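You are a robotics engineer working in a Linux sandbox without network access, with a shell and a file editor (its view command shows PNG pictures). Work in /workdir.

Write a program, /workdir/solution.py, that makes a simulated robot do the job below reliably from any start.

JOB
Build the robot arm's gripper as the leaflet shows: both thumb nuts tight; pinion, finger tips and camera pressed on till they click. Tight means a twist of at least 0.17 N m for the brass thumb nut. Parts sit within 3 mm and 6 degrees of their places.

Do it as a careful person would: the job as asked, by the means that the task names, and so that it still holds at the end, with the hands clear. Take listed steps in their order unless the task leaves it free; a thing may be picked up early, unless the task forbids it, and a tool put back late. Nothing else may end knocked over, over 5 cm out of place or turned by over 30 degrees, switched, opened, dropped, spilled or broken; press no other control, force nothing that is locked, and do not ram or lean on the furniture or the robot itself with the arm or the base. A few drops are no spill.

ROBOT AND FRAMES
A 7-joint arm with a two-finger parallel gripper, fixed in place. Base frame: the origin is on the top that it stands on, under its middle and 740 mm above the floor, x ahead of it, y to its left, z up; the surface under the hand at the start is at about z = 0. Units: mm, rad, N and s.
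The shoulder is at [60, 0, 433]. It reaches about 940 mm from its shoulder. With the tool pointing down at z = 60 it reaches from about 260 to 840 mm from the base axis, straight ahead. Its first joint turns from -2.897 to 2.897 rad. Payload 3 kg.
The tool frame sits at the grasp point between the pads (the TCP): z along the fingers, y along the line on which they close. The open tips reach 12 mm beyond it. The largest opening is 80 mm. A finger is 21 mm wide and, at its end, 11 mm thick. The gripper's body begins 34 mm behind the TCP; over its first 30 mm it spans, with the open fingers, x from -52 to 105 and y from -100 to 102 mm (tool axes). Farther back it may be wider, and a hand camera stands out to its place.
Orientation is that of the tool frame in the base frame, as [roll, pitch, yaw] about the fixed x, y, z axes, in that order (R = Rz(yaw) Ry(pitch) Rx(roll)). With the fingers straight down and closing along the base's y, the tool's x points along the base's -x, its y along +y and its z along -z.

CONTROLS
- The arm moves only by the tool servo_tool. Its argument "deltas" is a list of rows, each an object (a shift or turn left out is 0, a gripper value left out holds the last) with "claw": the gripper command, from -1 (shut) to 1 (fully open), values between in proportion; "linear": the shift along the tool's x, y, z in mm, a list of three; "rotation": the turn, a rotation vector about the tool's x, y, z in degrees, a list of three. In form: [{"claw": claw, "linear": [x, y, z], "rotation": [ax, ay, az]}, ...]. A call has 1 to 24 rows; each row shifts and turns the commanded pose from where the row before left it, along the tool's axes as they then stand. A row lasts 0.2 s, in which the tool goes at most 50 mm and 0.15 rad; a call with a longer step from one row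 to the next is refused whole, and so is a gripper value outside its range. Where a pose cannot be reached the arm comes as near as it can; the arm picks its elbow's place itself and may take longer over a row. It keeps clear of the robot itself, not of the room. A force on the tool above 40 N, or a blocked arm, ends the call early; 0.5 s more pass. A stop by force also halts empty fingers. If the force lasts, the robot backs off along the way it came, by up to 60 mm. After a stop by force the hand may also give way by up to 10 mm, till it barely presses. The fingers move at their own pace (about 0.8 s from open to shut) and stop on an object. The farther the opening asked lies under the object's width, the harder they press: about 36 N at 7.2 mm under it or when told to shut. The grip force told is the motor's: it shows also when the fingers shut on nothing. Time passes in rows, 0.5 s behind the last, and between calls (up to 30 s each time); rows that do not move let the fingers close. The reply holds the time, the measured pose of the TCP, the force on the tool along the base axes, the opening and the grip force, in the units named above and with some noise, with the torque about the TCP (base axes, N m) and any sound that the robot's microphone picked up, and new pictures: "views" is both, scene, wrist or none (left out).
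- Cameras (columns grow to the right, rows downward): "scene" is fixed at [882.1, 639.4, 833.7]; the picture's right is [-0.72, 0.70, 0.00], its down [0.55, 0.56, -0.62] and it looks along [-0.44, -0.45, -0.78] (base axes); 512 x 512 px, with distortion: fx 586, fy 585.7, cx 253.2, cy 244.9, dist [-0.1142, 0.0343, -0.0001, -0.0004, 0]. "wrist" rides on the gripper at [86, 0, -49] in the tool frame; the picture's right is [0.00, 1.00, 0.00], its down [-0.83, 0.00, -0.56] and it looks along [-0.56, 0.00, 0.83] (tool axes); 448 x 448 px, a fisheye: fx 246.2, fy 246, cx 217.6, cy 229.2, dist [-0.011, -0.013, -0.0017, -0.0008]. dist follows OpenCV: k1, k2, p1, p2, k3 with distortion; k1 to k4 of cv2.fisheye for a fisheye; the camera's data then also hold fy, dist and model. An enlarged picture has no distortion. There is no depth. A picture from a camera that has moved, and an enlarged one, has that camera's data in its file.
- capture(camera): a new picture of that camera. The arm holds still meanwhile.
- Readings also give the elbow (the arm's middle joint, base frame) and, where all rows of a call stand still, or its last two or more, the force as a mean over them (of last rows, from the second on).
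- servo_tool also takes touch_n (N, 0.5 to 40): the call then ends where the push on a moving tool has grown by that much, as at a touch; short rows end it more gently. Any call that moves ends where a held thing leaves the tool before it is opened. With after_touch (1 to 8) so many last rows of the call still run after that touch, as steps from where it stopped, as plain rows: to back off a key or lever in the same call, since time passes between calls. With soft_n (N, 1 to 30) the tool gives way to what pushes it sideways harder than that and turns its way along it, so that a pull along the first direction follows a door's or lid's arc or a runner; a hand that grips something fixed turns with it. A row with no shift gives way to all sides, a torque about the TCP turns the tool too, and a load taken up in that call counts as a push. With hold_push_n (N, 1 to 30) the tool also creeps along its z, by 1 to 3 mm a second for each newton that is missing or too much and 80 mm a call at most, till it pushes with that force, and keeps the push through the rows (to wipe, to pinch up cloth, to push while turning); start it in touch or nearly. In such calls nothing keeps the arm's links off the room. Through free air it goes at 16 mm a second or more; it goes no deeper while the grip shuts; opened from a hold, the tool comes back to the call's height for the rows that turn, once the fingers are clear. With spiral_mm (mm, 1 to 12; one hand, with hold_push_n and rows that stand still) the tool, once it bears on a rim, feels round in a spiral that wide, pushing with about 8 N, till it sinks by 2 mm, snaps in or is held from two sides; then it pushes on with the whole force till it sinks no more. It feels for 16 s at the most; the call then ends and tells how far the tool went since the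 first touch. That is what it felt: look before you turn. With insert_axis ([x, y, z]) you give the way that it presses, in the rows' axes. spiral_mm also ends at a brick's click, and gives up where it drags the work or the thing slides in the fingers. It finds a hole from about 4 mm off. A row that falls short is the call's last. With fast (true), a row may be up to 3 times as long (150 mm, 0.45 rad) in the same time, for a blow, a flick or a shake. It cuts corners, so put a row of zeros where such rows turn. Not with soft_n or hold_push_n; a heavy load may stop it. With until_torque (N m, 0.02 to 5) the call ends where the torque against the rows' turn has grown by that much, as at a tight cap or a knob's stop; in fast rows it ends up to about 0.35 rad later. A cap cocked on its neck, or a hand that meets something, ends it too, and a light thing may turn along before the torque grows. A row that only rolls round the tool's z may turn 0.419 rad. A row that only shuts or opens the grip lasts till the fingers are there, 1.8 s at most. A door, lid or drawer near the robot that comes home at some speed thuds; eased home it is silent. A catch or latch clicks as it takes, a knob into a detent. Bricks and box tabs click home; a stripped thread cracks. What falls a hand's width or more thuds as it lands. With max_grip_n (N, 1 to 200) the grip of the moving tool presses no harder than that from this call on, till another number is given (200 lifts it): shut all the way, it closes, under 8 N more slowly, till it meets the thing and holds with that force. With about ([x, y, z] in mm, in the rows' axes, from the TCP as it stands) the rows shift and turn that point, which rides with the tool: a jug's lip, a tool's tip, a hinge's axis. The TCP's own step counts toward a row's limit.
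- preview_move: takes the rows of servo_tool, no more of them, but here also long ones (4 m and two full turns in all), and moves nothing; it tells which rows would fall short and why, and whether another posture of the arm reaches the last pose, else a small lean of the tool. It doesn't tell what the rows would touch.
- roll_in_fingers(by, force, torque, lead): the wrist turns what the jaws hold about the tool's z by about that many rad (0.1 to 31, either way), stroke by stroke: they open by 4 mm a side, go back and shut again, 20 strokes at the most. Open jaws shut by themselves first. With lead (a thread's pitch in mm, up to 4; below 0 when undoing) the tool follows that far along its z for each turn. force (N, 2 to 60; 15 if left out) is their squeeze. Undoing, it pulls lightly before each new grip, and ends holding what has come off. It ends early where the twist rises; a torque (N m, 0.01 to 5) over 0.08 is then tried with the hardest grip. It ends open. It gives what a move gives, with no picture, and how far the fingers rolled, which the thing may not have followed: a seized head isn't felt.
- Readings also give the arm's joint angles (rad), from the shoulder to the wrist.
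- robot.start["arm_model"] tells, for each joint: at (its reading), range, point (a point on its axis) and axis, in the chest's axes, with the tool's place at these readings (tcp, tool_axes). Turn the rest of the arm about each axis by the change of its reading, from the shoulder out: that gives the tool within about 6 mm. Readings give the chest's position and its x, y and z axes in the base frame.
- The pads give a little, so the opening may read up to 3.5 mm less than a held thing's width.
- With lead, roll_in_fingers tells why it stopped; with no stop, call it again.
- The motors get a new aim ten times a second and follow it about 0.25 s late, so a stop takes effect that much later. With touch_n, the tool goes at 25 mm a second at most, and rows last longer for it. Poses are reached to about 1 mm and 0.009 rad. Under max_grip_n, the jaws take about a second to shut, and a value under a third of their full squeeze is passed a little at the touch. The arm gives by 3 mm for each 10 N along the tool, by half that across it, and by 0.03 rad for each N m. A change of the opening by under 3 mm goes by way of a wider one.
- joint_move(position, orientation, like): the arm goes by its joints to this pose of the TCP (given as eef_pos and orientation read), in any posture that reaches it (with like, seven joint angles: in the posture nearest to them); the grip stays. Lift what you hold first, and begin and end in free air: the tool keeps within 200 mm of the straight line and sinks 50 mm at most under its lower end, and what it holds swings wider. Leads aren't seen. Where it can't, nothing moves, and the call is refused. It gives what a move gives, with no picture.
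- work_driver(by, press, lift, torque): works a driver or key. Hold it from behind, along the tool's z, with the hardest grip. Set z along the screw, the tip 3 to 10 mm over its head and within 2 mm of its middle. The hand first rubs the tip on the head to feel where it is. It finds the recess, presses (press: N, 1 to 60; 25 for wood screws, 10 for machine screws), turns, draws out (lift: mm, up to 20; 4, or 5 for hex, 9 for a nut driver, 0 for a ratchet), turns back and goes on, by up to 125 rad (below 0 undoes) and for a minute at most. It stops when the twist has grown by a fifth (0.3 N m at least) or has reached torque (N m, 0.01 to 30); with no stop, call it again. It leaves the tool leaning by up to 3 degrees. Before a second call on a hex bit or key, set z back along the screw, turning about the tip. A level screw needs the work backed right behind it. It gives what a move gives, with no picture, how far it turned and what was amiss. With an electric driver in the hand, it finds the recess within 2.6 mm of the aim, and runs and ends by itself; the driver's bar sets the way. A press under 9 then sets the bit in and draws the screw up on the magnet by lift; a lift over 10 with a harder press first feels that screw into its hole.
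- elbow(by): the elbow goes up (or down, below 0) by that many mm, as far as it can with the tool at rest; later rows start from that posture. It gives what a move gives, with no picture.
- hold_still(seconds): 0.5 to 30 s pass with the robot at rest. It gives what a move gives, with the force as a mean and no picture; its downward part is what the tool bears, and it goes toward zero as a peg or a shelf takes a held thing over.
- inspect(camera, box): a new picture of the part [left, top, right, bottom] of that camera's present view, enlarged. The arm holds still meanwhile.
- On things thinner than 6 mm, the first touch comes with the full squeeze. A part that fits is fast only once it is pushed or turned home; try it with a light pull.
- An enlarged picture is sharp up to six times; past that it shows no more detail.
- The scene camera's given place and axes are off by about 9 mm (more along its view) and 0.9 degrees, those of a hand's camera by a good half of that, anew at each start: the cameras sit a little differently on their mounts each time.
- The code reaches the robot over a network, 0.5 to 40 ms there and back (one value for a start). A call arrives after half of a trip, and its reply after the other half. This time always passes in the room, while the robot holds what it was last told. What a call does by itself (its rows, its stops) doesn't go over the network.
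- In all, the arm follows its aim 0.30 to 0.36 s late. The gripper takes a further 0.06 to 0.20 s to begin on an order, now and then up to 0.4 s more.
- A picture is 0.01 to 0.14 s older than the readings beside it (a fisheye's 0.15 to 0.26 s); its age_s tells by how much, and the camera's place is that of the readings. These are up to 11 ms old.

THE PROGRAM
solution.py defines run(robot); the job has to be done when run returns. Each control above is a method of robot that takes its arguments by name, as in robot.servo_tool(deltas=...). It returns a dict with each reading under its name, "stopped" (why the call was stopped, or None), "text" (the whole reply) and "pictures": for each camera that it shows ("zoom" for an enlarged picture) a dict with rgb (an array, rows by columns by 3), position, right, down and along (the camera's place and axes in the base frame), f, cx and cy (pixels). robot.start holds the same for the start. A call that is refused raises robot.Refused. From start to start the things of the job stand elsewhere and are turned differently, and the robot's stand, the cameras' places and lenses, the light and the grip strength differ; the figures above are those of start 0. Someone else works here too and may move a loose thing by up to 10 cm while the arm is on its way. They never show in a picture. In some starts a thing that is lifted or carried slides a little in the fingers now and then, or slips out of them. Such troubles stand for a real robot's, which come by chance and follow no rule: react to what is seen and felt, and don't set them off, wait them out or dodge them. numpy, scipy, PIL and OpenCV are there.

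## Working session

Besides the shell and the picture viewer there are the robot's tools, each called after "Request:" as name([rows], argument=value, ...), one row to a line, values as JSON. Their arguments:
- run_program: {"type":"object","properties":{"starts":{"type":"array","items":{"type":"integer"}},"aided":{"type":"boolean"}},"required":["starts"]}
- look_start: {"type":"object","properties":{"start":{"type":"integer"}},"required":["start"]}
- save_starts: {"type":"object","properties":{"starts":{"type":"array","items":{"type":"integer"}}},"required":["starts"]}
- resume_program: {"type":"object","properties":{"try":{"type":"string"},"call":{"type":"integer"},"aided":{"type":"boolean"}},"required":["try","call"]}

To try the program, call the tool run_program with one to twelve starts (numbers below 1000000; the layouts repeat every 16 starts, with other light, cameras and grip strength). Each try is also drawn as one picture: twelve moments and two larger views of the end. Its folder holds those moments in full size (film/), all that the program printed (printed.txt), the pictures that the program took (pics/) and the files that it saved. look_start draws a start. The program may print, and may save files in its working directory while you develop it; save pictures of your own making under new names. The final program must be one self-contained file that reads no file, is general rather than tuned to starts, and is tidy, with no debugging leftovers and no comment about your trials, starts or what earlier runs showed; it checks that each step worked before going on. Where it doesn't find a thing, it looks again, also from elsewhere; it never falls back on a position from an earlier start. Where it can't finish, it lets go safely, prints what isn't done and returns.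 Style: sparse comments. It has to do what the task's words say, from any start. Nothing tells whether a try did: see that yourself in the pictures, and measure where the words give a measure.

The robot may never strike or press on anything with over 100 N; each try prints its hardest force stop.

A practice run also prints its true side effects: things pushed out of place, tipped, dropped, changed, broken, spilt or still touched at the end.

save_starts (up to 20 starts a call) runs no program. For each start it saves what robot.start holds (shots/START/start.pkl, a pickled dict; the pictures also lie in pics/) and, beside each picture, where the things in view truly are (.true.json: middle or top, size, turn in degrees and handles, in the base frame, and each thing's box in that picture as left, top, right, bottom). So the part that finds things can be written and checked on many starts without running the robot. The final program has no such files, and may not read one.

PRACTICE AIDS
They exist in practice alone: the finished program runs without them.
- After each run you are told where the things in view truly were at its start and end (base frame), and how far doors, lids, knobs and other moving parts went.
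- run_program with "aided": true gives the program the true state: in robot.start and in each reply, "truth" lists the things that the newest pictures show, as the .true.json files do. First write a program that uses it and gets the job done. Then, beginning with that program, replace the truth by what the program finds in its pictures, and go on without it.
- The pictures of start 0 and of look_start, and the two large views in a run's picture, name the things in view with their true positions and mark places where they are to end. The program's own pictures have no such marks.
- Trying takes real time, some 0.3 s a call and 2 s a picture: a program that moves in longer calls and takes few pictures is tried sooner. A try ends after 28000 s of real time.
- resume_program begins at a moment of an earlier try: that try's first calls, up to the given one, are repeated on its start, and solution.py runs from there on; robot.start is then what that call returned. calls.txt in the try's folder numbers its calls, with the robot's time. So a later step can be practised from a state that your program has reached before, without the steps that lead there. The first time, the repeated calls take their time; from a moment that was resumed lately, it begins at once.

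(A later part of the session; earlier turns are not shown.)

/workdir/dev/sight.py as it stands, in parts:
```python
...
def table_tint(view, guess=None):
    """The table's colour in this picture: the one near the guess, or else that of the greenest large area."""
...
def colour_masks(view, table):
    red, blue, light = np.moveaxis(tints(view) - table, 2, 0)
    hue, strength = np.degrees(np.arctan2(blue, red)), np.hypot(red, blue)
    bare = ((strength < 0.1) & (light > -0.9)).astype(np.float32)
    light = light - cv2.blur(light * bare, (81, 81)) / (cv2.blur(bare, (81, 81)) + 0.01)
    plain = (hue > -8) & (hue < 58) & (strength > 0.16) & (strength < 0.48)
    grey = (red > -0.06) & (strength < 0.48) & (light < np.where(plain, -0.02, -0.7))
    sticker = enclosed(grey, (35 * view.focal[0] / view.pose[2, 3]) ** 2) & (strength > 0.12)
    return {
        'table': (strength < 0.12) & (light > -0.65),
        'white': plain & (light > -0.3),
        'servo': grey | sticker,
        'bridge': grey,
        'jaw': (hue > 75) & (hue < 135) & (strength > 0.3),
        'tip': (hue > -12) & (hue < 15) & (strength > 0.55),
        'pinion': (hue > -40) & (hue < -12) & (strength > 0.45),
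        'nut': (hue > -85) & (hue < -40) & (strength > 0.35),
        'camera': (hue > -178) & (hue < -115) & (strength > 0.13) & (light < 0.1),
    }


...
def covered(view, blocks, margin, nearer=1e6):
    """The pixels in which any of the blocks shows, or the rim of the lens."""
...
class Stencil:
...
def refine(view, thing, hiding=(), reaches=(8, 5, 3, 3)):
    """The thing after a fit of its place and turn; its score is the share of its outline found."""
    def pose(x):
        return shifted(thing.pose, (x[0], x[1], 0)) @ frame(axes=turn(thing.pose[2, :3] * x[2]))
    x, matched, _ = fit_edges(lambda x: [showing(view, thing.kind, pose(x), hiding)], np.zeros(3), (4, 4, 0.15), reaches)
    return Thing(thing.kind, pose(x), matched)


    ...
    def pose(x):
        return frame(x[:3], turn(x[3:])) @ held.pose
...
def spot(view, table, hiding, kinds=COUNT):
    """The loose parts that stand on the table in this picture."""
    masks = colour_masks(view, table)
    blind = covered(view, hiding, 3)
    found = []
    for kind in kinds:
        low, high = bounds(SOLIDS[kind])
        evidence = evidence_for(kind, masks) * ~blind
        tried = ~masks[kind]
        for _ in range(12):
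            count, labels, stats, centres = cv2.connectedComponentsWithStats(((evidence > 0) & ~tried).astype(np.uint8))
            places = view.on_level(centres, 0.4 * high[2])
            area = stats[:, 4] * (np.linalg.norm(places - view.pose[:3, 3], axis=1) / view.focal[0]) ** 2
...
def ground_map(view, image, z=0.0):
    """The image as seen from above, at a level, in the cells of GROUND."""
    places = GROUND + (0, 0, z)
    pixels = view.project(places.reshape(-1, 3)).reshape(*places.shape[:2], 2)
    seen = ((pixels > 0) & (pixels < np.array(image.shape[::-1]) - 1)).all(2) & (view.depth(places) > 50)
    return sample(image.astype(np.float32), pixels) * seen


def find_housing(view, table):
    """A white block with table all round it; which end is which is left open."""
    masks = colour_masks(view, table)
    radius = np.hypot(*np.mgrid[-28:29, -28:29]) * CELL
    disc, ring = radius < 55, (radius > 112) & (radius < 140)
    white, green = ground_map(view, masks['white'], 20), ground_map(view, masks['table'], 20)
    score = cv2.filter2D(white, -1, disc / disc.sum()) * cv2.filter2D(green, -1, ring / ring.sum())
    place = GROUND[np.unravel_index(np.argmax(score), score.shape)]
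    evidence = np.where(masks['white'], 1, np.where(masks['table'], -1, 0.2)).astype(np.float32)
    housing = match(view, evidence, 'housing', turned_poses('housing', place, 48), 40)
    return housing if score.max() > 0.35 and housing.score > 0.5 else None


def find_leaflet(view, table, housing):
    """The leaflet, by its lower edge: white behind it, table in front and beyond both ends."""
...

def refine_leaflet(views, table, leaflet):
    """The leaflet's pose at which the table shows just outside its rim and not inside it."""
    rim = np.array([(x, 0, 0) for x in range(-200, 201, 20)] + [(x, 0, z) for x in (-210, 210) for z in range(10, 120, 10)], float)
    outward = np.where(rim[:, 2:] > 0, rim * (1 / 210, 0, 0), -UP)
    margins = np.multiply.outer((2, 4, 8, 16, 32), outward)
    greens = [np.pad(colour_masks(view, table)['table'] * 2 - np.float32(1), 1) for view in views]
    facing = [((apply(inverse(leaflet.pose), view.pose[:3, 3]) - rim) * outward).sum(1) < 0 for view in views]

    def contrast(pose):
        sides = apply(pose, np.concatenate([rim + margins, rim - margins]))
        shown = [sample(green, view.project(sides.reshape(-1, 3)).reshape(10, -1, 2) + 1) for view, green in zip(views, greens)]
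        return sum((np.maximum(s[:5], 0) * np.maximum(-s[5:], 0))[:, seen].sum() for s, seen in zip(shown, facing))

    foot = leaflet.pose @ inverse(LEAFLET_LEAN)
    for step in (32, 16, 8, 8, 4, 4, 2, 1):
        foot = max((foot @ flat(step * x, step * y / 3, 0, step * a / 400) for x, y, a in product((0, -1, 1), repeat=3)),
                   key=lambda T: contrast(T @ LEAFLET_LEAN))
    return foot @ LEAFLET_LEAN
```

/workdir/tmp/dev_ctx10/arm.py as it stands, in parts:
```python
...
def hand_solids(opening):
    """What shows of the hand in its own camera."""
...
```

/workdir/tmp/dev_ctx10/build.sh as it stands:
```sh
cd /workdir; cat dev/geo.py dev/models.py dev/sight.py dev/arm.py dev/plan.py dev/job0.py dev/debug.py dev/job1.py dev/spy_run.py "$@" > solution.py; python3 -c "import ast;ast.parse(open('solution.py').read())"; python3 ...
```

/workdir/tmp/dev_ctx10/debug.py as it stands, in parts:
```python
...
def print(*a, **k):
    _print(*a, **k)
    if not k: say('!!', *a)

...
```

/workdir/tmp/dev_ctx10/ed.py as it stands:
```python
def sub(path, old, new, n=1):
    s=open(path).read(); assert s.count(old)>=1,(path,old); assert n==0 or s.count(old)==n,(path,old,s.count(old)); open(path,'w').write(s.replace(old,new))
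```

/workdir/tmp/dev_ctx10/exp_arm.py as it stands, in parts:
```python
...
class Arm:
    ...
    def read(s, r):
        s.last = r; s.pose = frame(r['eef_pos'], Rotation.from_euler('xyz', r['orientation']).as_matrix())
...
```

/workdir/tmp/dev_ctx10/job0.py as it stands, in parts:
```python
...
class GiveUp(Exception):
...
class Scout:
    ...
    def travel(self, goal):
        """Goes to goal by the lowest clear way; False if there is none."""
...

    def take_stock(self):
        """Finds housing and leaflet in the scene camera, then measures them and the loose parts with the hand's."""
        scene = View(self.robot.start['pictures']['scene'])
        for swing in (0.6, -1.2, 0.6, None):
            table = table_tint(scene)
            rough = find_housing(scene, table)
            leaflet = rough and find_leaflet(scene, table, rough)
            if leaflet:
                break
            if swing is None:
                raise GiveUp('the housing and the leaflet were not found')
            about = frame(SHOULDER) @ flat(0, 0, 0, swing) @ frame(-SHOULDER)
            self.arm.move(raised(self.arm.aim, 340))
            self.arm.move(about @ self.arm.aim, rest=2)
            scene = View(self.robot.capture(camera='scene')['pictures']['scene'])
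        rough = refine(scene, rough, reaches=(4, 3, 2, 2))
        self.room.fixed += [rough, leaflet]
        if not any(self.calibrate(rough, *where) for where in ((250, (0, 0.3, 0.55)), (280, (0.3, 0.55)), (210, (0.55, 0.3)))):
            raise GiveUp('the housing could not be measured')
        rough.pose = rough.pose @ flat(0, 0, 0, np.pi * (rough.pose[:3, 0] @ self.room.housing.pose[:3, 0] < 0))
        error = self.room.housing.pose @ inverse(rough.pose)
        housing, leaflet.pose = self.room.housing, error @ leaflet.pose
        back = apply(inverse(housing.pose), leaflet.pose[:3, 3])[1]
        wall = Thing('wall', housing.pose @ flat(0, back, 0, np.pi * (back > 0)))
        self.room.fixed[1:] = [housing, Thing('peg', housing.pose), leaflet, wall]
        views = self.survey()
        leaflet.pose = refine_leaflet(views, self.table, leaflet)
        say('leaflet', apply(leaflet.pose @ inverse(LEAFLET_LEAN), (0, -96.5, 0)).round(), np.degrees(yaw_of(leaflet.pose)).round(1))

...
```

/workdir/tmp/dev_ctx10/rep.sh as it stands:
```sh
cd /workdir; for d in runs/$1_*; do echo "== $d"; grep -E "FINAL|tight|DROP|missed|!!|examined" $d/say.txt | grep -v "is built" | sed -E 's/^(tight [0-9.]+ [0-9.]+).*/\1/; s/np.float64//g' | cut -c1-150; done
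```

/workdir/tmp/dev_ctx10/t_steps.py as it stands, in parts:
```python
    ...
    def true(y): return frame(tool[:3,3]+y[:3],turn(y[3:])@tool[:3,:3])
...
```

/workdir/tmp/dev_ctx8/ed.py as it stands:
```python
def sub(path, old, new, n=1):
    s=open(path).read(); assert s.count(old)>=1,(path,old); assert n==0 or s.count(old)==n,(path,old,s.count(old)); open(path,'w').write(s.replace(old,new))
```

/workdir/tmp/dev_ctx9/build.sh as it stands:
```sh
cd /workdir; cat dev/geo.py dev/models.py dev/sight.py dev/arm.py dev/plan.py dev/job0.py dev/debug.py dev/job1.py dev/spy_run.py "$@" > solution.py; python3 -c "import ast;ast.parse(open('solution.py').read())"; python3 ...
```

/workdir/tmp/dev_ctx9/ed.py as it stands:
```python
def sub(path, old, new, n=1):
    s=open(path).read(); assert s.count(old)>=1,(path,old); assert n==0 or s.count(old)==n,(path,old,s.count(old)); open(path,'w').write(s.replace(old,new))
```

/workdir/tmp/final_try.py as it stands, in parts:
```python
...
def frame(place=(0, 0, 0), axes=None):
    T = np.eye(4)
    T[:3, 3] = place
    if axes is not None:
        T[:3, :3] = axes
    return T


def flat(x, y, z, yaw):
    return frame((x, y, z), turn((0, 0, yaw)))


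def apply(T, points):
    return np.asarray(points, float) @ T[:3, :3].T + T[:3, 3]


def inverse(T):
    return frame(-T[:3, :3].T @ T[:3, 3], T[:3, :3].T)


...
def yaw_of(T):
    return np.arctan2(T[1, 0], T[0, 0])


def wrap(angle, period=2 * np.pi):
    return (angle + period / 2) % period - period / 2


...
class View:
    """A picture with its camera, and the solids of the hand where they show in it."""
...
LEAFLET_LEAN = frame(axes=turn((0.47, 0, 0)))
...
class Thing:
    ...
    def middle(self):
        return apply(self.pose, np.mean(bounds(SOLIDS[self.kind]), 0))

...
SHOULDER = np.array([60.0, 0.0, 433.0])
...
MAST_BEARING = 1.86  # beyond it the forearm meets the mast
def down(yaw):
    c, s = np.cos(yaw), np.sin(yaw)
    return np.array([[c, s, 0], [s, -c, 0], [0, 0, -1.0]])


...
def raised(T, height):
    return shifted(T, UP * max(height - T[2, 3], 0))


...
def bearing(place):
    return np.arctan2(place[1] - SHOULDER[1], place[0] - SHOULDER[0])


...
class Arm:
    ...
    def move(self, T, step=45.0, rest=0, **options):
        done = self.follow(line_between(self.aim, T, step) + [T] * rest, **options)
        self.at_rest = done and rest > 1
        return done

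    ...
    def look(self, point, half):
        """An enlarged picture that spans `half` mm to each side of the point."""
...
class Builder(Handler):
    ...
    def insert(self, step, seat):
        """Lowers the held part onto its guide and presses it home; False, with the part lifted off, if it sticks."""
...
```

View /workdir/runs/054_start207/film.png

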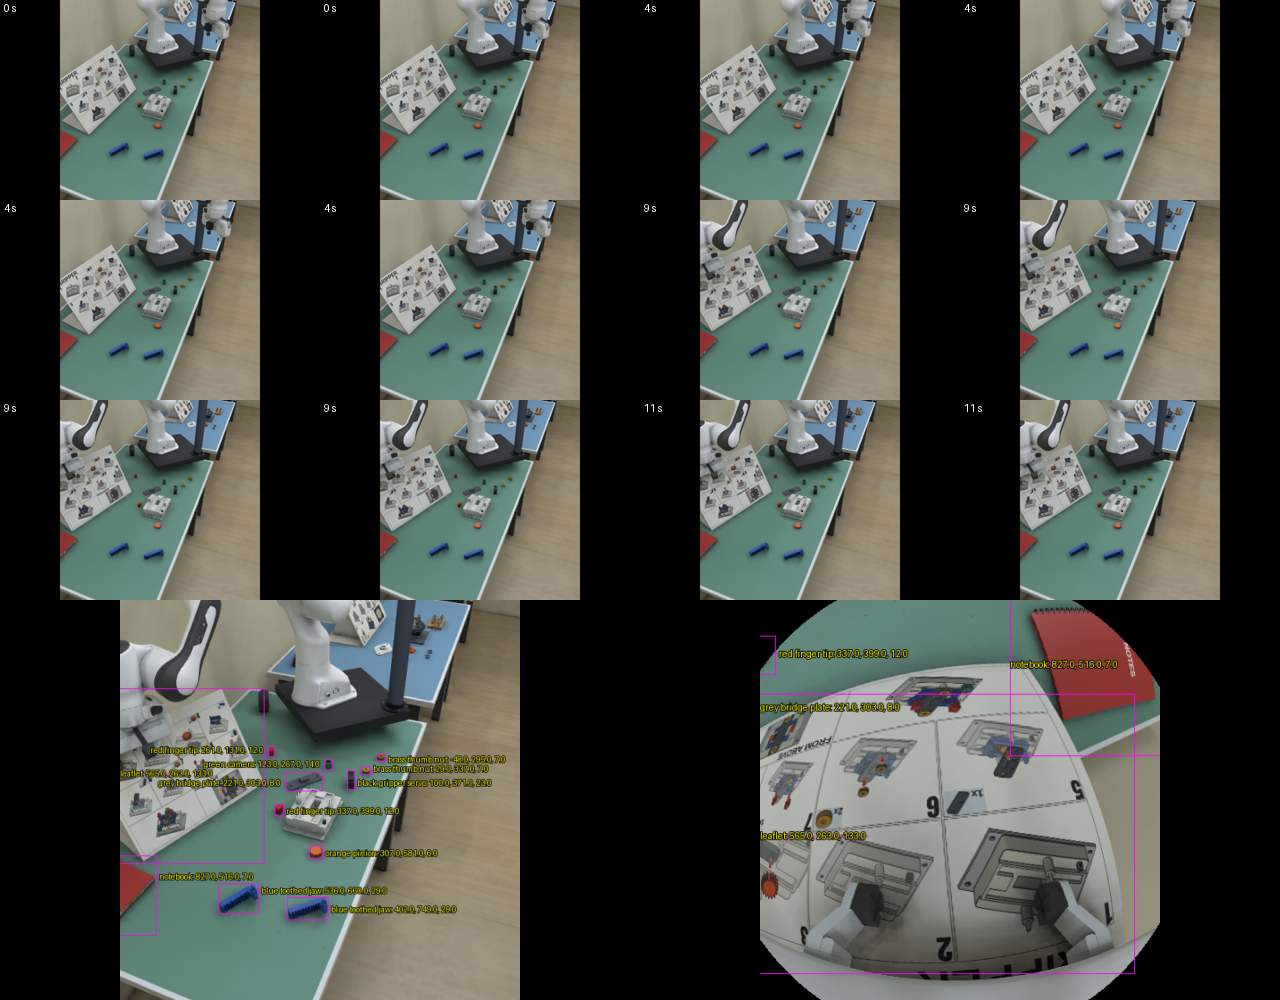

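```bash
cd /workdir && cat dev/base.py | head -60; cat dev/t_scene.py; cat dev/t_house.py
```

```text
import numpy as np, cv2, pickle, json
from scipy.spatial.transform import Rotation as Rot

def pose(r):
    return np.array(r['eef_pos'], float), Rot.from_euler('xyz', r['orientation']).as_matrix()

def down(yaw):
    # tool x along yaw
    c, s = np.cos(yaw), np.sin(yaw)
    return np.array([[c, s, 0], [s, -c, 0], [0, 0, -1.0]])

class Arm:
    def __init__(s, robot):
        s.r = robot; s.last = robot.start
        s.p, s.R = pose(s.last)
    def go(s, p, R=None, step=45, **kw):
        p = np.array(p, float); R = s.R if R is None else R
        rv = Rot.from_matrix(s.R.T @ R).as_rotvec()
        n = int(max(1, np.ceil(np.linalg.norm(p - s.p) / step), np.ceil(np.linalg.norm(rv) / 0.14)))
        rows = []
        Rk = s.R
        for i in range(n):
            rows.append({'linear': (Rk.T @ (p - s.p) / n).tolist(), 'rotation': np.degrees(rv / n).tolist()})
            Rk = Rk @ Rot.from_rotvec(rv / n).as_matrix()
        for i in range(0, n, 24):
            s.last = s.r.servo_tool(deltas=rows[i:i + 24], **kw)
        s.p, s.R = p, R
        print('go', p.round(1), s.last['eef_pos'], s.last['orientation'], s.last['stopped'])
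        return s.last

def project(pic, P):
    P = np.atleast_2d(np.asarray(P, float))
    Rc = np.array([pic['right'], pic['down'], pic['along']])
    q = (P - np.array(pic['position'])) @ Rc.T
    fy = pic.get('fy', pic['f']); m = pic.get('model')
    if m == 'fisheye':
        r = np.hypot(q[:, 0], q[:, 1]); th = np.arctan2(r, q[:, 2]); k = pic['dist']
        td = th * (1 + k[0] * th**2 + k[1] * th**4 + k[2] * th**6 + k[3] * th**8)
        xy = q[:, :2] * (td / np.maximum(r, 1e-9))[:, None]
    else:
        xy = q[:, :2] / q[:, 2:]
        if m == 'radial':
            k1, k2, p1, p2, k3 = pic['dist']; x, y = xy.T; r2 = x * x + y * y
            g = 1 + k1 * r2 + k2 * r2**2 + k3 * r2**3
            xy = np.c_[x * g + 2 * p1 * x * y + p2 * (r2 + 2 * x * x), y * g + p1 * (r2 + 2 * y * y) + 2 * p2 * x * y]
    return xy * [pic['f'], fy] + [pic['cx'], pic['cy']]

def zoom_at(robot, cam, pic, P, half):
    u, v = project(pic, P)[0]
    d = np.linalg.norm(np.array(P) - pic['position'])
    h = half / d * pic['f']
    n = pic['rgb'].shape[0]
    b = [int(max(0, u - h)), int(max(0, v - h)), int(min(n, u + h)), int(min(n, v + h))]
    return robot.inspect(camera=cam, box=b)
import sys,json,pickle,time
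exec(''.join(open(f'dev/{n}.py').read() for n in ('geo','models','sight')))
np.set_printoptions(precision=1,suppress=True,linewidth=200)
OFF={'servo':((-10,0),np.pi),'jaw':((-35.6,11.4),0)}
NAME={'servo':'servo','jaw':'jaw','plate':'bridge','pinion':'pinion','tip':'tip','nut':'nut','camera':'camera','leaflet':'leaflet'}
print({k:len(v) for k,v in SURFACES.items()})
ims=[]
for i in map(int,sys.argv[1:]):
    s=pickle.load(open(f'shots/{i}/start.pkl','rb')); v=View(s['pictures']['scene']); t0=time.time()
    tb=table_tint(v); H=find_housing(v,tb); sc=H.score; H=refine(v,H,reaches=(4,3,2,2)); t1=time.time(); L=find_leaflet(v,tb,H); t2=time.time()
    parts=spot(v,tb,H.blocks+L.blocks+Thing('stand',np.eye(4)).blocks); t3=time.time()
    print(i,'H',H.pose[:2,3],round(np.degrees(yaw_of(H.pose))),round(sc,2),round(H.score,2),'L',apply(L.pose@inverse(LEAFLET_LEAN),(0,-96,0))[:2],round(np.degrees(yaw_of(L.pose))),round(L.score,2),np.diff([t0,t1,t2,t3]))
    truth=json.load(open(f'shots/{i}/pics/000_scene.true.json'))['things']; used=set(); line=[]
    for t in truth:
        k=NAME[t['name'].split()[-1]]
        if k=='leaflet': line.append(f"L{t['centre'][:2]}{t['yaw']}"); continue
        c=[p for p in parts if p.kind==k and np.linalg.norm(p.middle[:2]-t['centre'][:2])<50]
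        if not c: line.append(f'MISS {k}'); continue
        p=min(c,key=lambda p:np.linalg.norm(p.middle[:2]-t['centre'][:2])); used.add(id(p))
        dy=np.degrees(wrap(yaw_of(p.pose)-np.radians(t['yaw'])-OFF.get(k,(0,0))[1],2*np.pi/SYMMETRY[k]))
        line.append(f"{k[:3]} {p.score:.2f} {dy:.0f}")
    print('    ',' | '.join(line),'  EXTRA',[(p.kind,p.middle[:2].round(),round(p.score,2)) for p in parts if id(p) not in used])
    im=v.rgb.copy()
    for p in parts+[H,L]:
        patch,c=silhouette(v,SOLIDS[p.kind],p.pose); cs,_=cv2.findContours(patch,0,1); cv2.drawContours(im,cs,-1,(255,0,255),1,offset=tuple(map(int,c)))
    ims.append(im)
while len(ims)%4: ims.append(ims[0]*0)
cv2.imwrite('tmp/a.png',np.vstack([np.hstack(ims[k:k+4]) for k in range(0,len(ims),4)])[:,:,::-1])
import sys; sys.path.insert(0,'dev')
from dbg import *
np.set_printoptions(suppress=True,linewidth=150)
V=pickle.load(open('dev/views7.pkl','rb'))
views=[View(v[1]) for v in V if v[0]=='housing']
D=dict(bx=83.3,by=57.2,bz=6,hx=65.4,hy=57,hr=6,deck=35,rx=65.4,ry=34.6,rz=41,ix=61.4,iy=31,p0=-30.5,p1=10.3,py=10.5,l0=20,s0=-40.5,ly=13.4,lz=40,gx=50,gy=48,gw=4,gz=45.5,sy=46,sr=3,sz=75,pr=8,pz=61)
def build(d):
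    globals().update({k+'_':v for k,v in d.items()})
    return [([box(-bx_,bx_,-by_,by_,bz_,bz_),prism(rounded(hx_,hy_,hr_),deck_,deck_),prism(rounded(hx_,hy_,hr_),bz_,deck_),box(-rx_,rx_,-ry_,ry_,deck_,rz_),box(-bx_,bx_,-by_,by_,0,bz_)]+[rod(0,s*sy_,pr_,deck_,pz_) for s in (-1,1)]+[rod(0,s*sy_,sr_,pz_,sz_,0.5) for s in (-1,1)],'white'),
      ([box(p0_,p1_,-py_,py_,deck_,deck_)],'dark'),
      ([box(gx_-gw_,gx_+gw_,gy_-gw_,gy_+gw_,deck_,gz_,0.4)],'dark'),
      ([box(l0_,ix_,-ly_,ly_,lz_,lz_)],'light'),([box(-ix_,s0_,-ly_,ly_,lz_,lz_)],'light'),
      ([box(-ix_,ix_,-iy_,iy_,rz_,rz_)],'dark'),([box(-rx_,rx_,-ry_,ry_,rz_,rz_)],'light')]
def scene(x,feats):
    for v in views: v.correct(x[4:])
    return [(v,flat(*x[:4]),feats,()) for v in views]
x0=np.r_[500.1,189.4,0,0.0024,-1.34,4.97,9.49,0.0066,-0.0004,0.0079]
x,m,sd=fit_edges(lambda x:scene(x,build(D)),x0,[5,5,1e-3,.05,5,5,5,.02,.02,.02]); print(x,m,sd)
x,D=fit_dims(build,D,[k for k in D if k!='deck'],scene,x,[5,5,1e-3,.05,5,5,5,.02,.02,.02])
pickle.dump((x,D),open('dev/house.pkl','wb'))
save([overlay(views[i],flat(*x[:4]),build(D)) for i in (3,13)])
```

View /workdir/runs/054_start207/pics/003_scene.png

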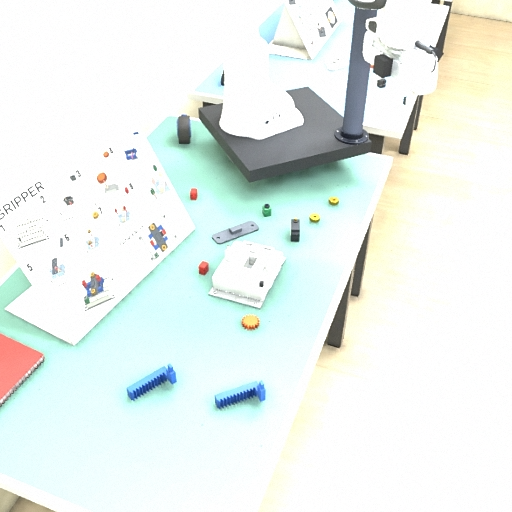

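```bash
cd /workdir && cat > tmp/lib.py <<'EOF'
import sys,json,pickle,time,glob,os
exec(''.join(open(f'/workdir/dev/{n}.py').read() for n in ('geo','models','sight')))
np.set_printoptions(precision=2,suppress=True,linewidth=200)
def DEBUG(**k): pass
def say(*a): pass
def load(path):
    d=json.load(open(path+'.json')); d['rgb']=cv2.imread(path+'.png')[:,:,::-1].copy(); return d
HP={0:(500,190,0),1:(450,190,0),2:(452.5,254.6,225),3:(417.5,-290,315),4:(500,190,0),5:(450,140,0),6:(500,-140,180),7:(396,311,45),8:(500,190,0),9:(500,140,0),10:(500,140,0),11:(500,190,0),12:(500,140,0),13:(396,-311,135),14:(500,190,0),15:(255,452,45)}
EOF
cat > tmp/t20.py <<'EOF'
exec(open('tmp/lib.py').read())
ims=[]
for n in ('000_scene','003_scene','000_wrist','007_wrist'):
    p=load('runs/054_start207/pics/'+n); print(list(p)) if n=='000_scene' else 0
    v=View(p); tb=table_tint(v); H=find_housing(v,tb); L=H and find_leaflet(v,tb,H)
    print(n,tb,H and (H.pose[:2,3],H.score),L and (L.pose[:2,3],L.score), v.rgb.mean())
    m=colour_masks(v,tb)
    ims.append(np.vstack([cv2.resize(v.rgb,(400,400)),cv2.resize(np.dstack([m['white'],m['table'],m['bridge']]).astype(np.uint8)*255,(400,400))]))
cv2.imwrite('tmp/a.png',np.hstack(ims)[:,:,::-1])
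EOF
python3 tmp/t20.py
```

```text
['position', 'right', 'down', 'along', 'f', 'cx', 'cy', 'fy', 'dist', 'model', 'age_s', 'rgb']
000_scene [-0.28 -0.09  5.51] (array([660.01, 392.28]), 0.7616264055962343) None 237.89758173624674
003_scene [-0.28 -0.09  5.51] (array([660.01, 392.28]), 0.76099853515625) (array([165., 310.]), np.float32(0.48311988)) 237.94538116455078
000_wrist [-0.3  -0.1   4.86] (array([264.45, 449.23]), 0.7504678418331111) (array([485., 375.]), np.float32(0.8718268)) 106.9293437101403
007_wrist [-0.28 -0.09  4.98] (array([539.46, 291.56]), 0.7168181973253275) None 119.6068953948767
```

View /workdir/tmp/a.png

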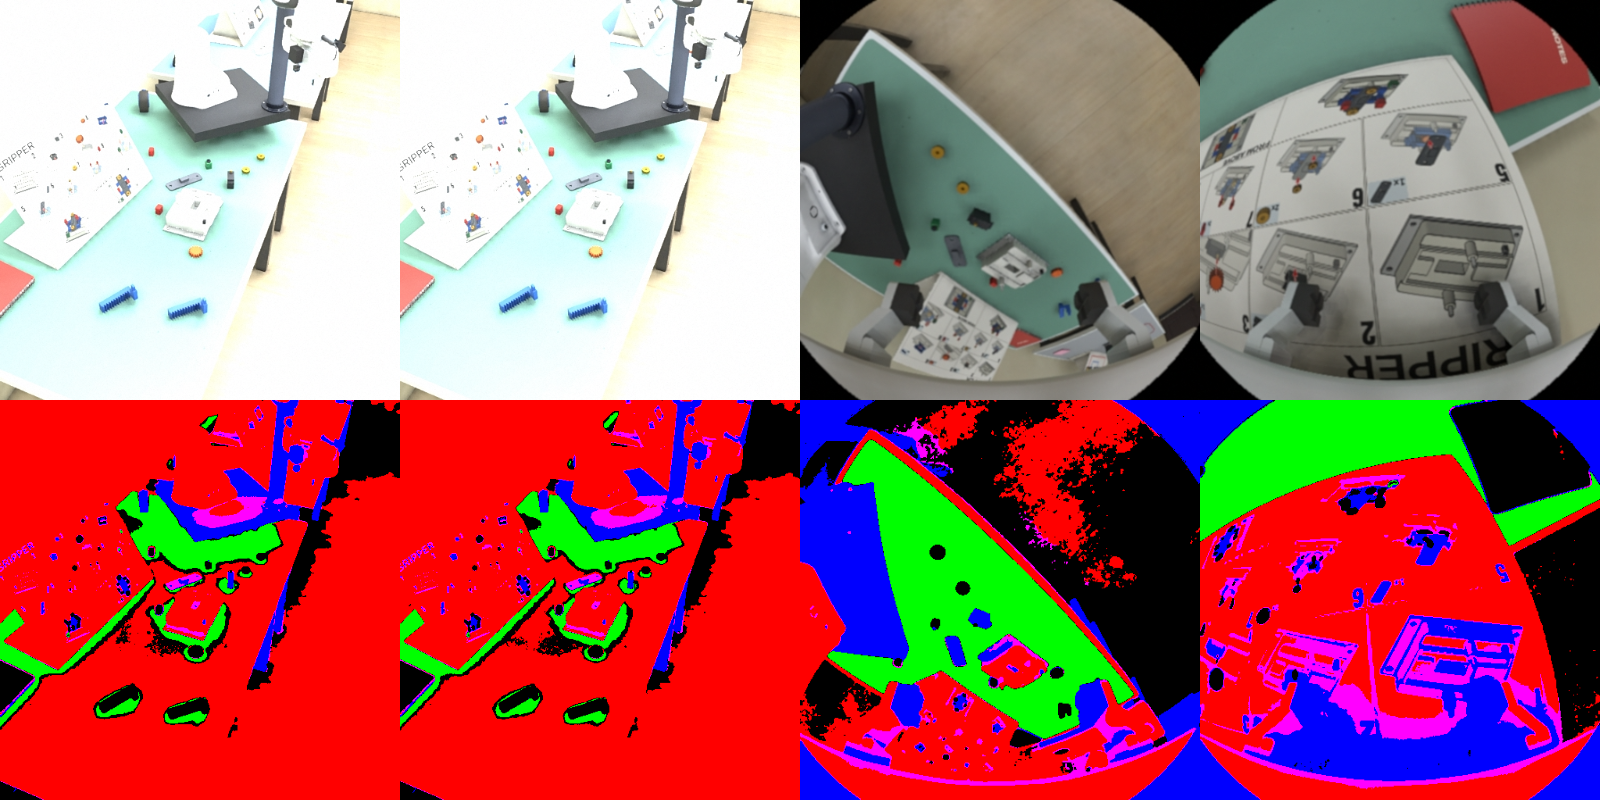

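Request:
save_starts(starts=[300,301,302,303,304,305,306,307,308,309,310,311,312,313,314,315,316,317,318,319])

```text
shots/300: start.pkl, pics/000_scene.true.json, pics/000_wrist.true.json
shots/301: start.pkl, pics/000_scene.true.json, pics/000_wrist.true.json
shots/302: start.pkl, pics/000_scene.true.json, pics/000_wrist.true.json
shots/303: start.pkl, pics/000_scene.true.json, pics/000_wrist.true.json
shots/304: start.pkl, pics/000_scene.true.json, pics/000_wrist.true.json
shots/305: start.pkl, pics/000_scene.true.json, pics/000_wrist.true.json
shots/306: start.pkl, pics/000_scene.true.json, pics/000_wrist.true.json
shots/307: start.pkl, pics/000_scene.true.json, pics/000_wrist.true.json
shots/308: start.pkl, pics/000_scene.true.json, pics/000_wrist.true.json
shots/309: start.pkl, pics/000_scene.true.json, pics/000_wrist.true.json
shots/310: start.pkl, pics/000_scene.true.json, pics/000_wrist.true.json
shots/311: start.pkl, pics/000_scene.true.json, pics/000_wrist.true.json
shots/312: start.pkl, pics/000_scene.true.json, pics/000_wrist.true.json
shots/313: start.pkl, pics/000_scene.true.json, pics/000_wrist.true.json
shots/314: start.pkl, pics/000_scene.true.json, pics/000_wrist.true.json
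start 315: the simulator could not run this start; take another
shots/316: start.pkl, pics/000_scene.true.json, pics/000_wrist.true.json
shots/317: start.pkl, pics/000_scene.true.json, pics/000_wrist.true.json
shots/318: start.pkl, pics/000_scene.true.json, pics/000_wrist.true.json
shots/319: start.pkl, pics/000_scene.true.json, pics/000_wrist.true.json
```

Request:
save_starts(starts=[320,321,322,323,324,325,326,327,328,329,330,331,332,333,334,335,336,337,338,339])

```text
shots/320: start.pkl, pics/000_scene.true.json, pics/000_wrist.true.json
shots/321: start.pkl, pics/000_scene.true.json, pics/000_wrist.true.json
shots/322: start.pkl, pics/000_scene.true.json, pics/000_wrist.true.json
shots/323: start.pkl, pics/000_scene.true.json, pics/000_wrist.true.json
shots/324: start.pkl, pics/000_scene.true.json, pics/000_wrist.true.json
shots/325: start.pkl, pics/000_scene.true.json, pics/000_wrist.true.json
shots/326: start.pkl, pics/000_scene.true.json, pics/000_wrist.true.json
shots/327: start.pkl, pics/000_scene.true.json, pics/000_wrist.true.json
shots/328: start.pkl, pics/000_scene.true.json, pics/000_wrist.true.json
shots/329: start.pkl, pics/000_scene.true.json, pics/000_wrist.true.json
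shots/330: start.pkl, pics/000_scene.true.json, pics/000_wrist.true.json
shots/331: start.pkl, pics/000_scene.true.json, pics/000_wrist.true.json
shots/332: start.pkl, pics/000_scene.true.json, pics/000_wrist.true.json
shots/333: start.pkl, pics/000_scene.true.json, pics/000_wrist.true.json
shots/334: start.pkl, pics/000_scene.true.json, pics/000_wrist.true.json
shots/335: start.pkl, pics/000_scene.true.json, pics/000_wrist.true.json
shots/336: start.pkl, pics/000_scene.true.json, pics/000_wrist.true.json
shots/337: start.pkl, pics/000_scene.true.json, pics/000_wrist.true.json
shots/338: start.pkl, pics/000_scene.true.json, pics/000_wrist.true.json
shots/339: start.pkl, pics/000_scene.true.json, pics/000_wrist.true.json
```

Request:
save_starts(starts=[340,341,342,343,344,345,346,347,348,349,350,351,352,353,354,355,356,357,358,207])

```text
shots/340: start.pkl, pics/000_scene.true.json, pics/000_wrist.true.json
shots/341: start.pkl, pics/000_scene.true.json, pics/000_wrist.true.json
shots/342: start.pkl, pics/000_scene.true.json, pics/000_wrist.true.json
shots/343: start.pkl, pics/000_scene.true.json, pics/000_wrist.true.json
shots/344: start.pkl, pics/000_scene.true.json, pics/000_wrist.true.json
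shots/345: start.pkl, pics/000_scene.true.json, pics/000_wrist.true.json
shots/346: start.pkl, pics/000_scene.true.json, pics/000_wrist.true.json
shots/347: start.pkl, pics/000_scene.true.json, pics/000_wrist.true.json
shots/348: start.pkl, pics/000_scene.true.json, pics/000_wrist.true.json
shots/349: start.pkl, pics/000_scene.true.json, pics/000_wrist.true.json
shots/350: start.pkl, pics/000_scene.true.json, pics/000_wrist.true.json
shots/351: start.pkl, pics/000_scene.true.json, pics/000_wrist.true.json
shots/352: start.pkl, pics/000_scene.true.json, pics/000_wrist.true.json
shots/353: start.pkl, pics/000_scene.true.json, pics/000_wrist.true.json
shots/354: start.pkl, pics/000_scene.true.json, pics/000_wrist.true.json
shots/355: start.pkl, pics/000_scene.true.json, pics/000_wrist.true.json
shots/356: start.pkl, pics/000_scene.true.json, pics/000_wrist.true.json
shots/357: start.pkl, pics/000_scene.true.json, pics/000_wrist.true.json
shots/358: start.pkl, pics/000_scene.true.json, pics/000_wrist.true.json
shots/207: start.pkl, pics/000_scene.true.json, pics/000_wrist.true.json
```

```bash
cd /workdir && cat > tmp/t21.py <<'EOF'
exec(open('tmp/lib.py').read())
rows=[]
seen=set()
for d in sorted(glob.glob('shots/*'))+sorted(glob.glob('runs/*_start*')):
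    n=int(re.findall(r'\d+',d)[-1])
    if n in seen or not os.path.exists(d+'/pics/000_scene.png') or not os.path.exists(d+'/pics/000_wrist.png'): continue
    seen.add(n)
    r=[n]
    for c in ('scene','wrist'):
        im=cv2.imread(f'{d}/pics/000_{c}.png')
        if c=='wrist': im=im[60:380,60:380]
        r+=[np.median(im[...,1]),(im.max(2)>250).mean()]
    rows.append(r+[d])
print(len(rows))
for k,name in ((1,'scene'),(3,'wrist')):
    s=sorted(rows,key=lambda r:r[k]); print(name,'percentiles',np.percentile([r[k] for r in rows],[0,2,10,25,50,75,90,98,100]))
    print(' darkest',[(r[0],r[k]) for r in s[:6]]); print(' brightest',[(r[0],r[k],round(r[k+1],2)) for r in s[-10:]])
pickle.dump(rows,open('tmp/expo.pkl','wb'))
EOF
python3 tmp/t21.py | sed 's/np.float64//g'
```

```text
188
scene percentiles [ 91.   108.74 118.   127.   133.5  142.25 152.3  168.26 255.  ]
 darkest [(310, (91.0)), (105, (104.0)), (324, (104.0)), (128, (108.0)), (129, (109.0)), (316, (109.0))]
 brightest [(311, (156.0), (0.01)), (69, (158.0), (0.01)), (2, (160.0), (0.02)), (12, (161.0), (0.01)), (333, (161.0), (0.02)), (307, (168.0), (0.01)), (322, (169.0), (0.03)), (203, (176.0), (0.06)), (145, (179.0), (0.08)), (207, (255.0), (0.87))]
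wrist percentiles [ 86.   100.22 111.   121.   130.   140.25 153.6  165.26 174.  ]
 darkest [(39, (86.0)), (318, (95.0)), (102, (97.0)), (343, (98.0)), (106, (101.0)), (118, (101.0))]
 brightest [(203, (160.0), (0.02)), (156, (161.0), (0.0)), (82, (161.0), (0.0)), (121, (162.0), (0.0)), (211, (163.0), (0.0)), (119, (165.0), (0.01)), (307, (166.0), (0.01)), (97, (166.0), (0.01)), (2, (173.0), (0.01)), (68, (174.0), (0.02))]
```

```bash
cd /workdir && cat > tmp/t22.py <<'EOF'
exec(open('tmp/lib.py').read())
rows=pickle.load(open('tmp/expo.pkl','rb'))[int(sys.argv[1])::2]
out=[]
for r in rows:
    n,d=r[0],r[-1]
    L0=None
    for c in ('scene','wrist'):
        f=f'{d}/pics/000_{c}.true.json'
        if os.path.exists(f):
            for t in json.load(open(f))['things']:
                if t['name']=='leaflet': L0=t
    for c in ('scene','wrist'):
        v=View(load(f'{d}/pics/000_{c}')); tb=table_tint(v); H=find_housing(v,tb)
        if not H: out.append((n,c,None)); continue
        L=find_leaflet(v,tb,H); R=refine(v,H,reaches=(4,3,2,2))
        hp=HP[n%16]; e=np.linalg.norm(R.pose[:2,3]-hp[:2]); a=abs(np.degrees(wrap(yaw_of(R.pose)-np.radians(hp[2]),np.pi)))
        le=la=None
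        if L and L0:
            le=np.linalg.norm(apply(L.pose@inverse(LEAFLET_LEAN),(0,-96.5,0))[:2]-L0['centre'][:2]); la=abs(np.degrees(wrap(yaw_of(L.pose)-np.radians(L0['yaw']),np.pi)))
        out.append((n,c,e,a,H.score,R.score,L and float(L.score),le,la))
pickle.dump(out,open(f'tmp/st{sys.argv[1]}.pkl','wb'))
EOF
export OMP_NUM_THREADS=1 OPENBLAS_NUM_THREADS=1; time (python3 tmp/t22.py 0 & python3 tmp/t22.py 1; wait)
cat > tmp/t23.py <<'EOF'
import pickle,numpy as np
np.set_printoptions(precision=2,suppress=True,linewidth=200)
o=pickle.load(open('tmp/st0.pkl','rb'))+pickle.load(open('tmp/st1.pkl','rb'))
for c in ('scene','wrist'):
    R=[r for r in o if r[1]==c]; print(c,len(R),'none',[r[0] for r in R if r[2] is None])
    G=[r for r in R if r[2] is not None and r[2]<50]; B=[r for r in R if r[2] is not None and r[2]>=50]
    P=[0,2,10,50,90,98,100]
    for k,n in ((2,'err'),(3,'ang'),(4,'sil'),(5,'edge'),(6,'leaf'),(7,'lerr'),(8,'lang')):
        print('  ',n,np.percentile([r[k] for r in G if r[k] is not None],P))
    print('   no leaflet',[r[0] for r in G if r[6] is None])
    print('   bad leaflet',[(r[0],round(r[6],2),round(r[7]),round(r[8])) for r in G if r[7] is not None and (r[7]>60 or r[8]>10)])
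    print('   wrong',[(r[0],round(r[2]),round(r[4],2),round(float(r[5]),2),r[6] and round(r[6],2)) for r in B])
EOF
python3 tmp/t23.py
```

```text
scene 188 none []
   err [ 2.8   3.6   6.68 16.81 31.12 39.56 41.02]
   ang [0.   0.02 0.09 0.42 1.09 1.8  2.89]
   sil [0.61 0.69 0.72 0.81 0.89 0.92 0.94]
   edge [0.41 0.49 0.58 0.73 0.84 0.87 0.88]
   leaf [0.75 0.79 0.83 0.87 0.91 0.93 0.95]
   lerr [ 2.5   4.11  7.15 17.73 42.91 58.09 62.02]
   lang [0.  0.  0.  1.  2.7 3.  4. ]
   no leaflet []
   bad leaflet [(333, 0.83, 62, 4)]
   wrong [(207, 407, 0.76, 0.23, 0.45), (66, 53, 0.89, 0.64, 0.83)]
wrist 188 none [3, 99, 131]
   err [ 0.38  0.99  2.25  6.18 10.98 13.48 20.88]
   ang [0.   0.02 0.05 0.37 0.85 1.36 2.38]
   sil [0.55 0.64 0.72 0.82 0.91 0.93 0.94]
   edge [0.26 0.43 0.56 0.74 0.88 0.91 0.95]
   leaf [0.48 0.49 0.62 0.79 0.88 0.91 0.96]
   lerr [  0.63   2.18   4.78  15.95 282.21 568.24 630.02]
   lang [ 0.    0.    0.    1.    4.   41.56 42.  ]
   no leaflet [130, 354, 67, 2, 339, 355]
   bad leaflet [(112, 0.74, 284, 42), (114, 0.67, 94, 4), (121, 0.79, 282, 31), (145, 0.72, 61, 3), (313, 0.84, 357, 13), (320, 0.76, 282, 42), (322, 0.58, 614, 7), (338, 0.49, 127, 1), (342, 0.82, 345, 16), (106, 0.81, 61, 3), (113, 0.7, 61, 3), (122, 0.7, 96, 3), (146, 0.59, 122, 4), (155, 0.56, 630, 0), (304, 0.67, 97, 0), (308, 0.64, 510, 2), (310, 0.83, 84, 1), (317, 0.81, 311, 41), (321, 0.72, 76, 3), (347, 0.65, 70, 0)]
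   wrong [(95, 286, 0.74, 0.3, None), (15, 59, 0.5, 0.28, 0.75), (39, 348, 0.66, 0.35, None)]
real	3m32.557s
user	6m47.936s
sys	0m8.495s
```

```bash
cd /workdir && cat > tmp/t24.py <<'EOF'
import glob,cv2,numpy as np,re
rows=[]
for d in sorted(glob.glob('runs/0[3-5]*_start*')):
    fs=sorted(glob.glob(d+'/pics/*_wrist.png'))[:6]+sorted(glob.glob(d+'/pics/*_zoom.png'))[::12]
    if len(fs)<4: continue
    st=[]
    for f in fs:
        im=cv2.imread(f); st.append((np.median(im[...,1]),(im.max(2)>250).mean()))
    st=np.array(st); rows.append((d[5:],len(fs),st[:,0].min(),np.median(st[:,0]),st[:,0].max(),st[:,1].max().round(2)))
print(len(rows))
for r in sorted(rows,key=lambda r:-r[5])[:6]+sorted(rows,key=lambda r:r[3])[:4]: print(*r)
EOF
python3 tmp/t24.py; du -sh runs; df -h . | tail -1
```

```text
100
046_start68 13 127.0 154.0 167.0 0.05
054_start211 14 111.0 138.5 163.0 0.05
045_start54 13 112.0 145.0 174.0 0.04
047_start85 11 84.0 140.0 155.0 0.04
048_start97 11 85.0 147.0 165.0 0.04
052_start121 11 126.0 151.0 169.0 0.03
045_start39 11 62.0 86.0 98.0 0.0
050_start102 14 81.0 94.0 108.0 0.0
049_start102 11 82.0 95.0 119.0 0.0
045_start47 14 67.0 96.0 118.0 0.0
6.3G	runs
/dev/vda        252G  8.5G   73G  11% /
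```

```bash
cd /workdir && python3 - <<'EOF'
import sys; sys.path.insert(0,'dev')
from ed import sub
sub('dev/sight.py', """    hue, strength = np.degrees(np.arctan2(blue, red)), np.hypot(red, blue)
    bare =""", """    hue, strength = np.degrees(np.arctan2(blue, red)), np.hypot(red, blue)
    glaring = (view.rgb[..., 1] > 245) & (red > 0) & (red + table[0] < -0.04) & (hue > 0)
    strength[glaring] = 0
    bare =""")
EOF
python3 tmp/t20.py
```

```text
['position', 'right', 'down', 'along', 'f', 'cx', 'cy', 'fy', 'dist', 'model', 'age_s', 'rgb']
000_scene [-0.28 -0.09  5.51] (array([269.29, 455.4 ]), 0.6725540440597814) (array([485., 370.]), np.float32(0.8668279)) 237.89758173624674
003_scene [-0.28 -0.09  5.51] (array([269.29, 455.4 ]), 0.6692247775011447) (array([485., 370.]), np.float32(0.8683015)) 237.94538116455078
000_wrist [-0.3  -0.1   4.86] (array([264.45, 449.23]), 0.7504678418331111) (array([485., 375.]), np.float32(0.8718268)) 106.9293437101403
007_wrist [-0.28 -0.09  4.98] (array([539.46, 291.56]), 0.7168181973253275) None 119.6068953948767
```

```bash
cd /workdir && python3 - <<'EOF'
import sys; sys.path.insert(0,'dev')
from ed import sub
sub('dev/sight.py', """    glaring = (view.rgb[..., 1] > 245) & (red > 0) & (red + table[0] < -0.04) & (hue > 0)
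    strength[glaring] = 0
""", """    if table[2] > 5.35:  # overexposed: the table pales where its green is clipped
        strength[(view.rgb[..., 1] > 245) & (red > 0) & (red + table[0] < -0.04) & (hue > 0)] = 0
""")
sub('dev/sight.py', """def find_housing(view, table):
    \"\"\"A white block with table all round it; which end is which is left open.\"\"\"
    masks = colour_masks(view, table)
""", """def white_and_table(view, table):
    masks, blind = colour_masks(view, table), covered(view, view.hand, 6)
    return masks['white'] & ~blind, masks['table'] & ~blind


def find_housing(view, table):
    \"\"\"A white block with table all round it, either way round.\"\"\"
    masks = white_and_table(view, table)
""")
sub('dev/sight.py', """    white, green = ground_map(view, masks['white'], 20), ground_map(view, masks['table'], 20)
""", """    white, green = (ground_map(view, mask, 20) for mask in masks)
""")
sub('dev/sight.py', """    evidence = np.where(masks['white'], 1, np.where(masks['table'], -1, 0.2)).astype(np.float32)
    housing =""", """    evidence = np.select(masks, (1, -1), 0.2).astype(np.float32)
    housing =""")
sub('dev/sight.py', """    masks = colour_masks(view, table)
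    white, green = ground_map(view, masks['white']), ground_map(view, masks['table'])
""", """    white, green = (ground_map(view, mask) for mask in white_and_table(view, table))
""")
sub('dev/sight.py', """def refine_leaflet(""", """def sighting(view):
    \"\"\"How surely the picture shows housing and leaflet, and the two of them.\"\"\"
    table = table_tint(view)
    housing = find_housing(view, table)
    leaflet = housing and find_leaflet(view, table, housing)
    if not leaflet:
        return 0.0, None, None
    housing = refine(view, housing, reaches=(4, 3, 2, 2))
    return min(leaflet.score, housing.score + 0.35), housing, leaflet


def refine_leaflet(""")
EOF
cat > tmp/t22.py <<'EOF'
exec(open('tmp/lib.py').read()); exec(open('dev/arm.py').read())
rows=pickle.load(open('tmp/expo.pkl','rb'))[int(sys.argv[1])::2]
out=[]
for r in rows:
    n,d=r[0],r[-1]
    L0=None
    for c in ('scene','wrist'):
        f=f'{d}/pics/000_{c}.true.json'
        if os.path.exists(f):
            for t in json.load(open(f))['things']:
                if t['name']=='leaflet': L0=t
    for c in ('scene','wrist','glare'):
        p=load(f'{d}/pics/000_{c.replace("glare","scene")}')
        if c=='glare':
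            g=np.random.default_rng(n).uniform(200,330)/r[1]; p['rgb']=np.clip(p['rgb']*g,0,255).astype(np.uint8)
        v=View(p)
        if c=='wrist':
            M=frame((86,0,-49),np.array([[0,1,0],[-.83,0,-.56],[-.56,0,.83]]).T); T=v.pose@inverse(M); v.hand=[(s,T) for s in hand_solids(80)]
        q,R,L=sighting(v)
        if not R: out.append((n,c,None)); continue
        hp=HP[n%16]; e=np.linalg.norm(R.pose[:2,3]-hp[:2]); a=abs(np.degrees(wrap(yaw_of(R.pose)-np.radians(hp[2]),np.pi)))
        le=la=None
        if L and L0:
            le=np.linalg.norm(apply(L.pose@inverse(LEAFLET_LEAN),(0,-96.5,0))[:2]-L0['centre'][:2]); la=abs(np.degrees(wrap(yaw_of(L.pose)-np.radians(L0['yaw']),np.pi)))
        out.append((n,c,e,a,float(q),R.score,L and float(L.score),le,la))
pickle.dump(out,open(f'tmp/st{sys.argv[1]}.pkl','wb'))
EOF
sed -i "s/for c in ('scene','wrist'):/for c in ('scene','wrist','glare'):/; s/(4,'sil')/(4,'sure')/; s/r\[2\]<50/r[2]<70/; s/r\[2\]>=50/r[2]>=70/; s/r\[7\]>60/r[7]>70/" tmp/t23.py
export OMP_NUM_THREADS=1 OPENBLAS_NUM_THREADS=1; time (python3 tmp/t22.py 0 & python3 tmp/t22.py 1; wait); python3 tmp/t23.py
```

```text
scene 188 none []
   err [ 2.8   3.62  6.7  16.81 31.57 39.74 53.02]
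   ang [0.   0.02 0.09 0.42 1.09 1.8  2.89]
   sure [0.75 0.79 0.83 0.86 0.91 0.93 0.95]
   edge [0.41 0.49 0.58 0.73 0.84 0.87 0.88]
   leaf [0.75 0.79 0.83 0.87 0.91 0.93 0.95]
   lerr [ 2.5   4.11  7.15 17.73 42.91 58.09 62.02]
   lang [0.  0.  0.  1.  2.7 3.  4. ]
   no leaflet []
   bad leaflet []
   wrong []
wrist 188 none [101, 105, 114, 127, 130, 3, 324, 354, 67, 85, 91, 95, 97, 99, 111, 131, 137, 146, 15, 153, 2, 325, 337, 339, 341, 355, 357, 39, 209]
   err [ 0.63  1.34  2.58  5.35 10.96 16.25 20.88]
   ang [0.   0.01 0.05 0.39 0.79 1.18 8.56]
   sure [0.45 0.47 0.54 0.75 0.85 0.88 0.89]
   edge [0.18 0.42 0.53 0.73 0.88 0.91 0.95]
   leaf [0.45 0.47 0.54 0.75 0.85 0.88 0.89]
   lerr [  0.63   2.52   4.67  16.55 160.38 522.42 630.02]
   lang [ 0.   0.   0.   1.   3.3 42.  48. ]
   no leaflet []
   bad leaflet [(0, 0.7, 97, 0), (112, 0.71, 266, 42), (121, 0.79, 282, 31), (129, 0.7, 81, 3), (305, 0.63, 91, 3), (320, 0.73, 263, 42), (322, 0.58, 614, 7), (338, 0.47, 157, 4), (342, 0.82, 345, 16), (122, 0.67, 111, 3), (144, 0.67, 97, 0), (155, 0.56, 630, 0), (304, 0.5, 167, 48), (310, 0.83, 84, 1), (321, 0.71, 76, 3)]
   wrong [(308, 320, 0.51, 0.26, 0.51)]
glare 188 none [10, 145, 147, 336, 79, 201, 208, 106, 108, 119, 153, 207, 64, 66, 82, 98]
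   err [ 2.53  3.31  6.03 16.   29.66 38.59 40.7 ]
   ang [0.   0.02 0.08 0.4  1.23 2.41 3.77]
   sure [0.49 0.65 0.76 0.85 0.89 0.92 0.94]
   edge [0.29 0.35 0.42 0.56 0.7  0.77 0.8 ]
   leaf [0.49 0.69 0.8  0.86 0.9  0.93 0.95]
   lerr [ 2.5   4.1   8.52 15.98 40.16 58.15 71.73]
   lang [0. 0. 0. 1. 2. 3. 4.]
   no leaflet []
   bad leaflet [(333, 0.8, 72, 4)]
   wrong [(72, 359, 0.46, 0.26, 0.46)]
real	4m54.090s
user	9m22.881s
sys	0m9.514s
```

```bash
cd /workdir && python3 - <<'EOF'
import sys; sys.path.insert(0,'dev')
from ed import sub
sub('dev/job0.py', """    def take_stock(self):
        \"\"\"Finds housing and leaflet in the scene camera, then measures them and the loose parts with the hand's.\"\"\"
        scene = View(self.robot.start['pictures']['scene'])
        for swing in (0.6, -1.2, 0.6, None):
            table = table_tint(scene)
            rough = find_housing(scene, table)
            leaflet = rough and find_leaflet(scene, table, rough)
            if leaflet:
                break
            if swing is None:
                raise GiveUp('the housing and the leaflet were not found')
            about = frame(SHOULDER) @ flat(0, 0, 0, swing) @ frame(-SHOULDER)
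            self.arm.move(raised(self.arm.aim, 340))
            self.arm.move(about @ self.arm.aim, rest=2)
            scene = View(self.robot.capture(camera='scene')['pictures']['scene'])
        rough = refine(scene, rough, reaches=(4, 3, 2, 2))
        self.room.fixed""", """    def sight_work(self):
        \"\"\"Housing and leaflet, roughly. Where the scene camera leaves doubt, the hand looks all round from high up.\"\"\"
        arm = self.arm
        best = sighting(View(self.robot.start['pictures']['scene']))
        for wrist in (-1.2, 0.2, 1.6, 3.0, 0.8) if best[0] < 0.7 else ():
            views = arm.look(arm.pose[:3, 3], 1000), View(self.robot.capture(camera='scene')['pictures']['scene'])
            best = max(best, *map(sighting, views), key=lambda seen: seen[0])
            say('sighting', round(best[0], 2), best[1] and (best[1].pose[:2, 3].round(), best[2].pose[:2, 3].round()), arm.pose[:3, 3].round())
            place = (best[1].pose if best[0] > 0.55 else arm.aim)[:2, 3]
            way = min(bearing(place), MAST_BEARING - 0.5)
            out = min(np.linalg.norm(place - SHOULDER[:2]), 450)
            self.travel(frame(SHOULDER + (out * np.cos(way), out * np.sin(way), -50), down(wrist + np.pi + way)))
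        if best[0] < 0.6:
            raise GiveUp('the housing and the leaflet were not found')
        return best[1:]

    def take_stock(self):
        \"\"\"Finds housing and leaflet, then measures them and the loose parts with the hand's camera.\"\"\"
        rough, leaflet = self.sight_work()
        self.room.fixed""")
EOF
cat > dev/exp_blind.py <<'EOF'

_sighting = sighting
def sighting(view):
    return _sighting(view) if view.hand else (0.0, None, None)
def build(self):
    self.take_stock()
    say([(p.kind[:3], *p.middle[:2].round().astype(int).tolist()) for p in self.room.loose])
    print('housing', self.room.housing.pose[:2, 3].round(), np.degrees(yaw_of(self.room.housing.pose)).round(), len(self.room.loose))
Builder.build = build
EOF
sh dev/build.sh dev/exp_blind.py; cat dev/ed.py
```

```text
def sub(path, old, new, n=1):
    s=open(path).read(); assert s.count(old)>=1,(path,old); assert n==0 or s.count(old)==n,(path,old,s.count(old)); open(path,'w').write(s.replace(old,new))
```

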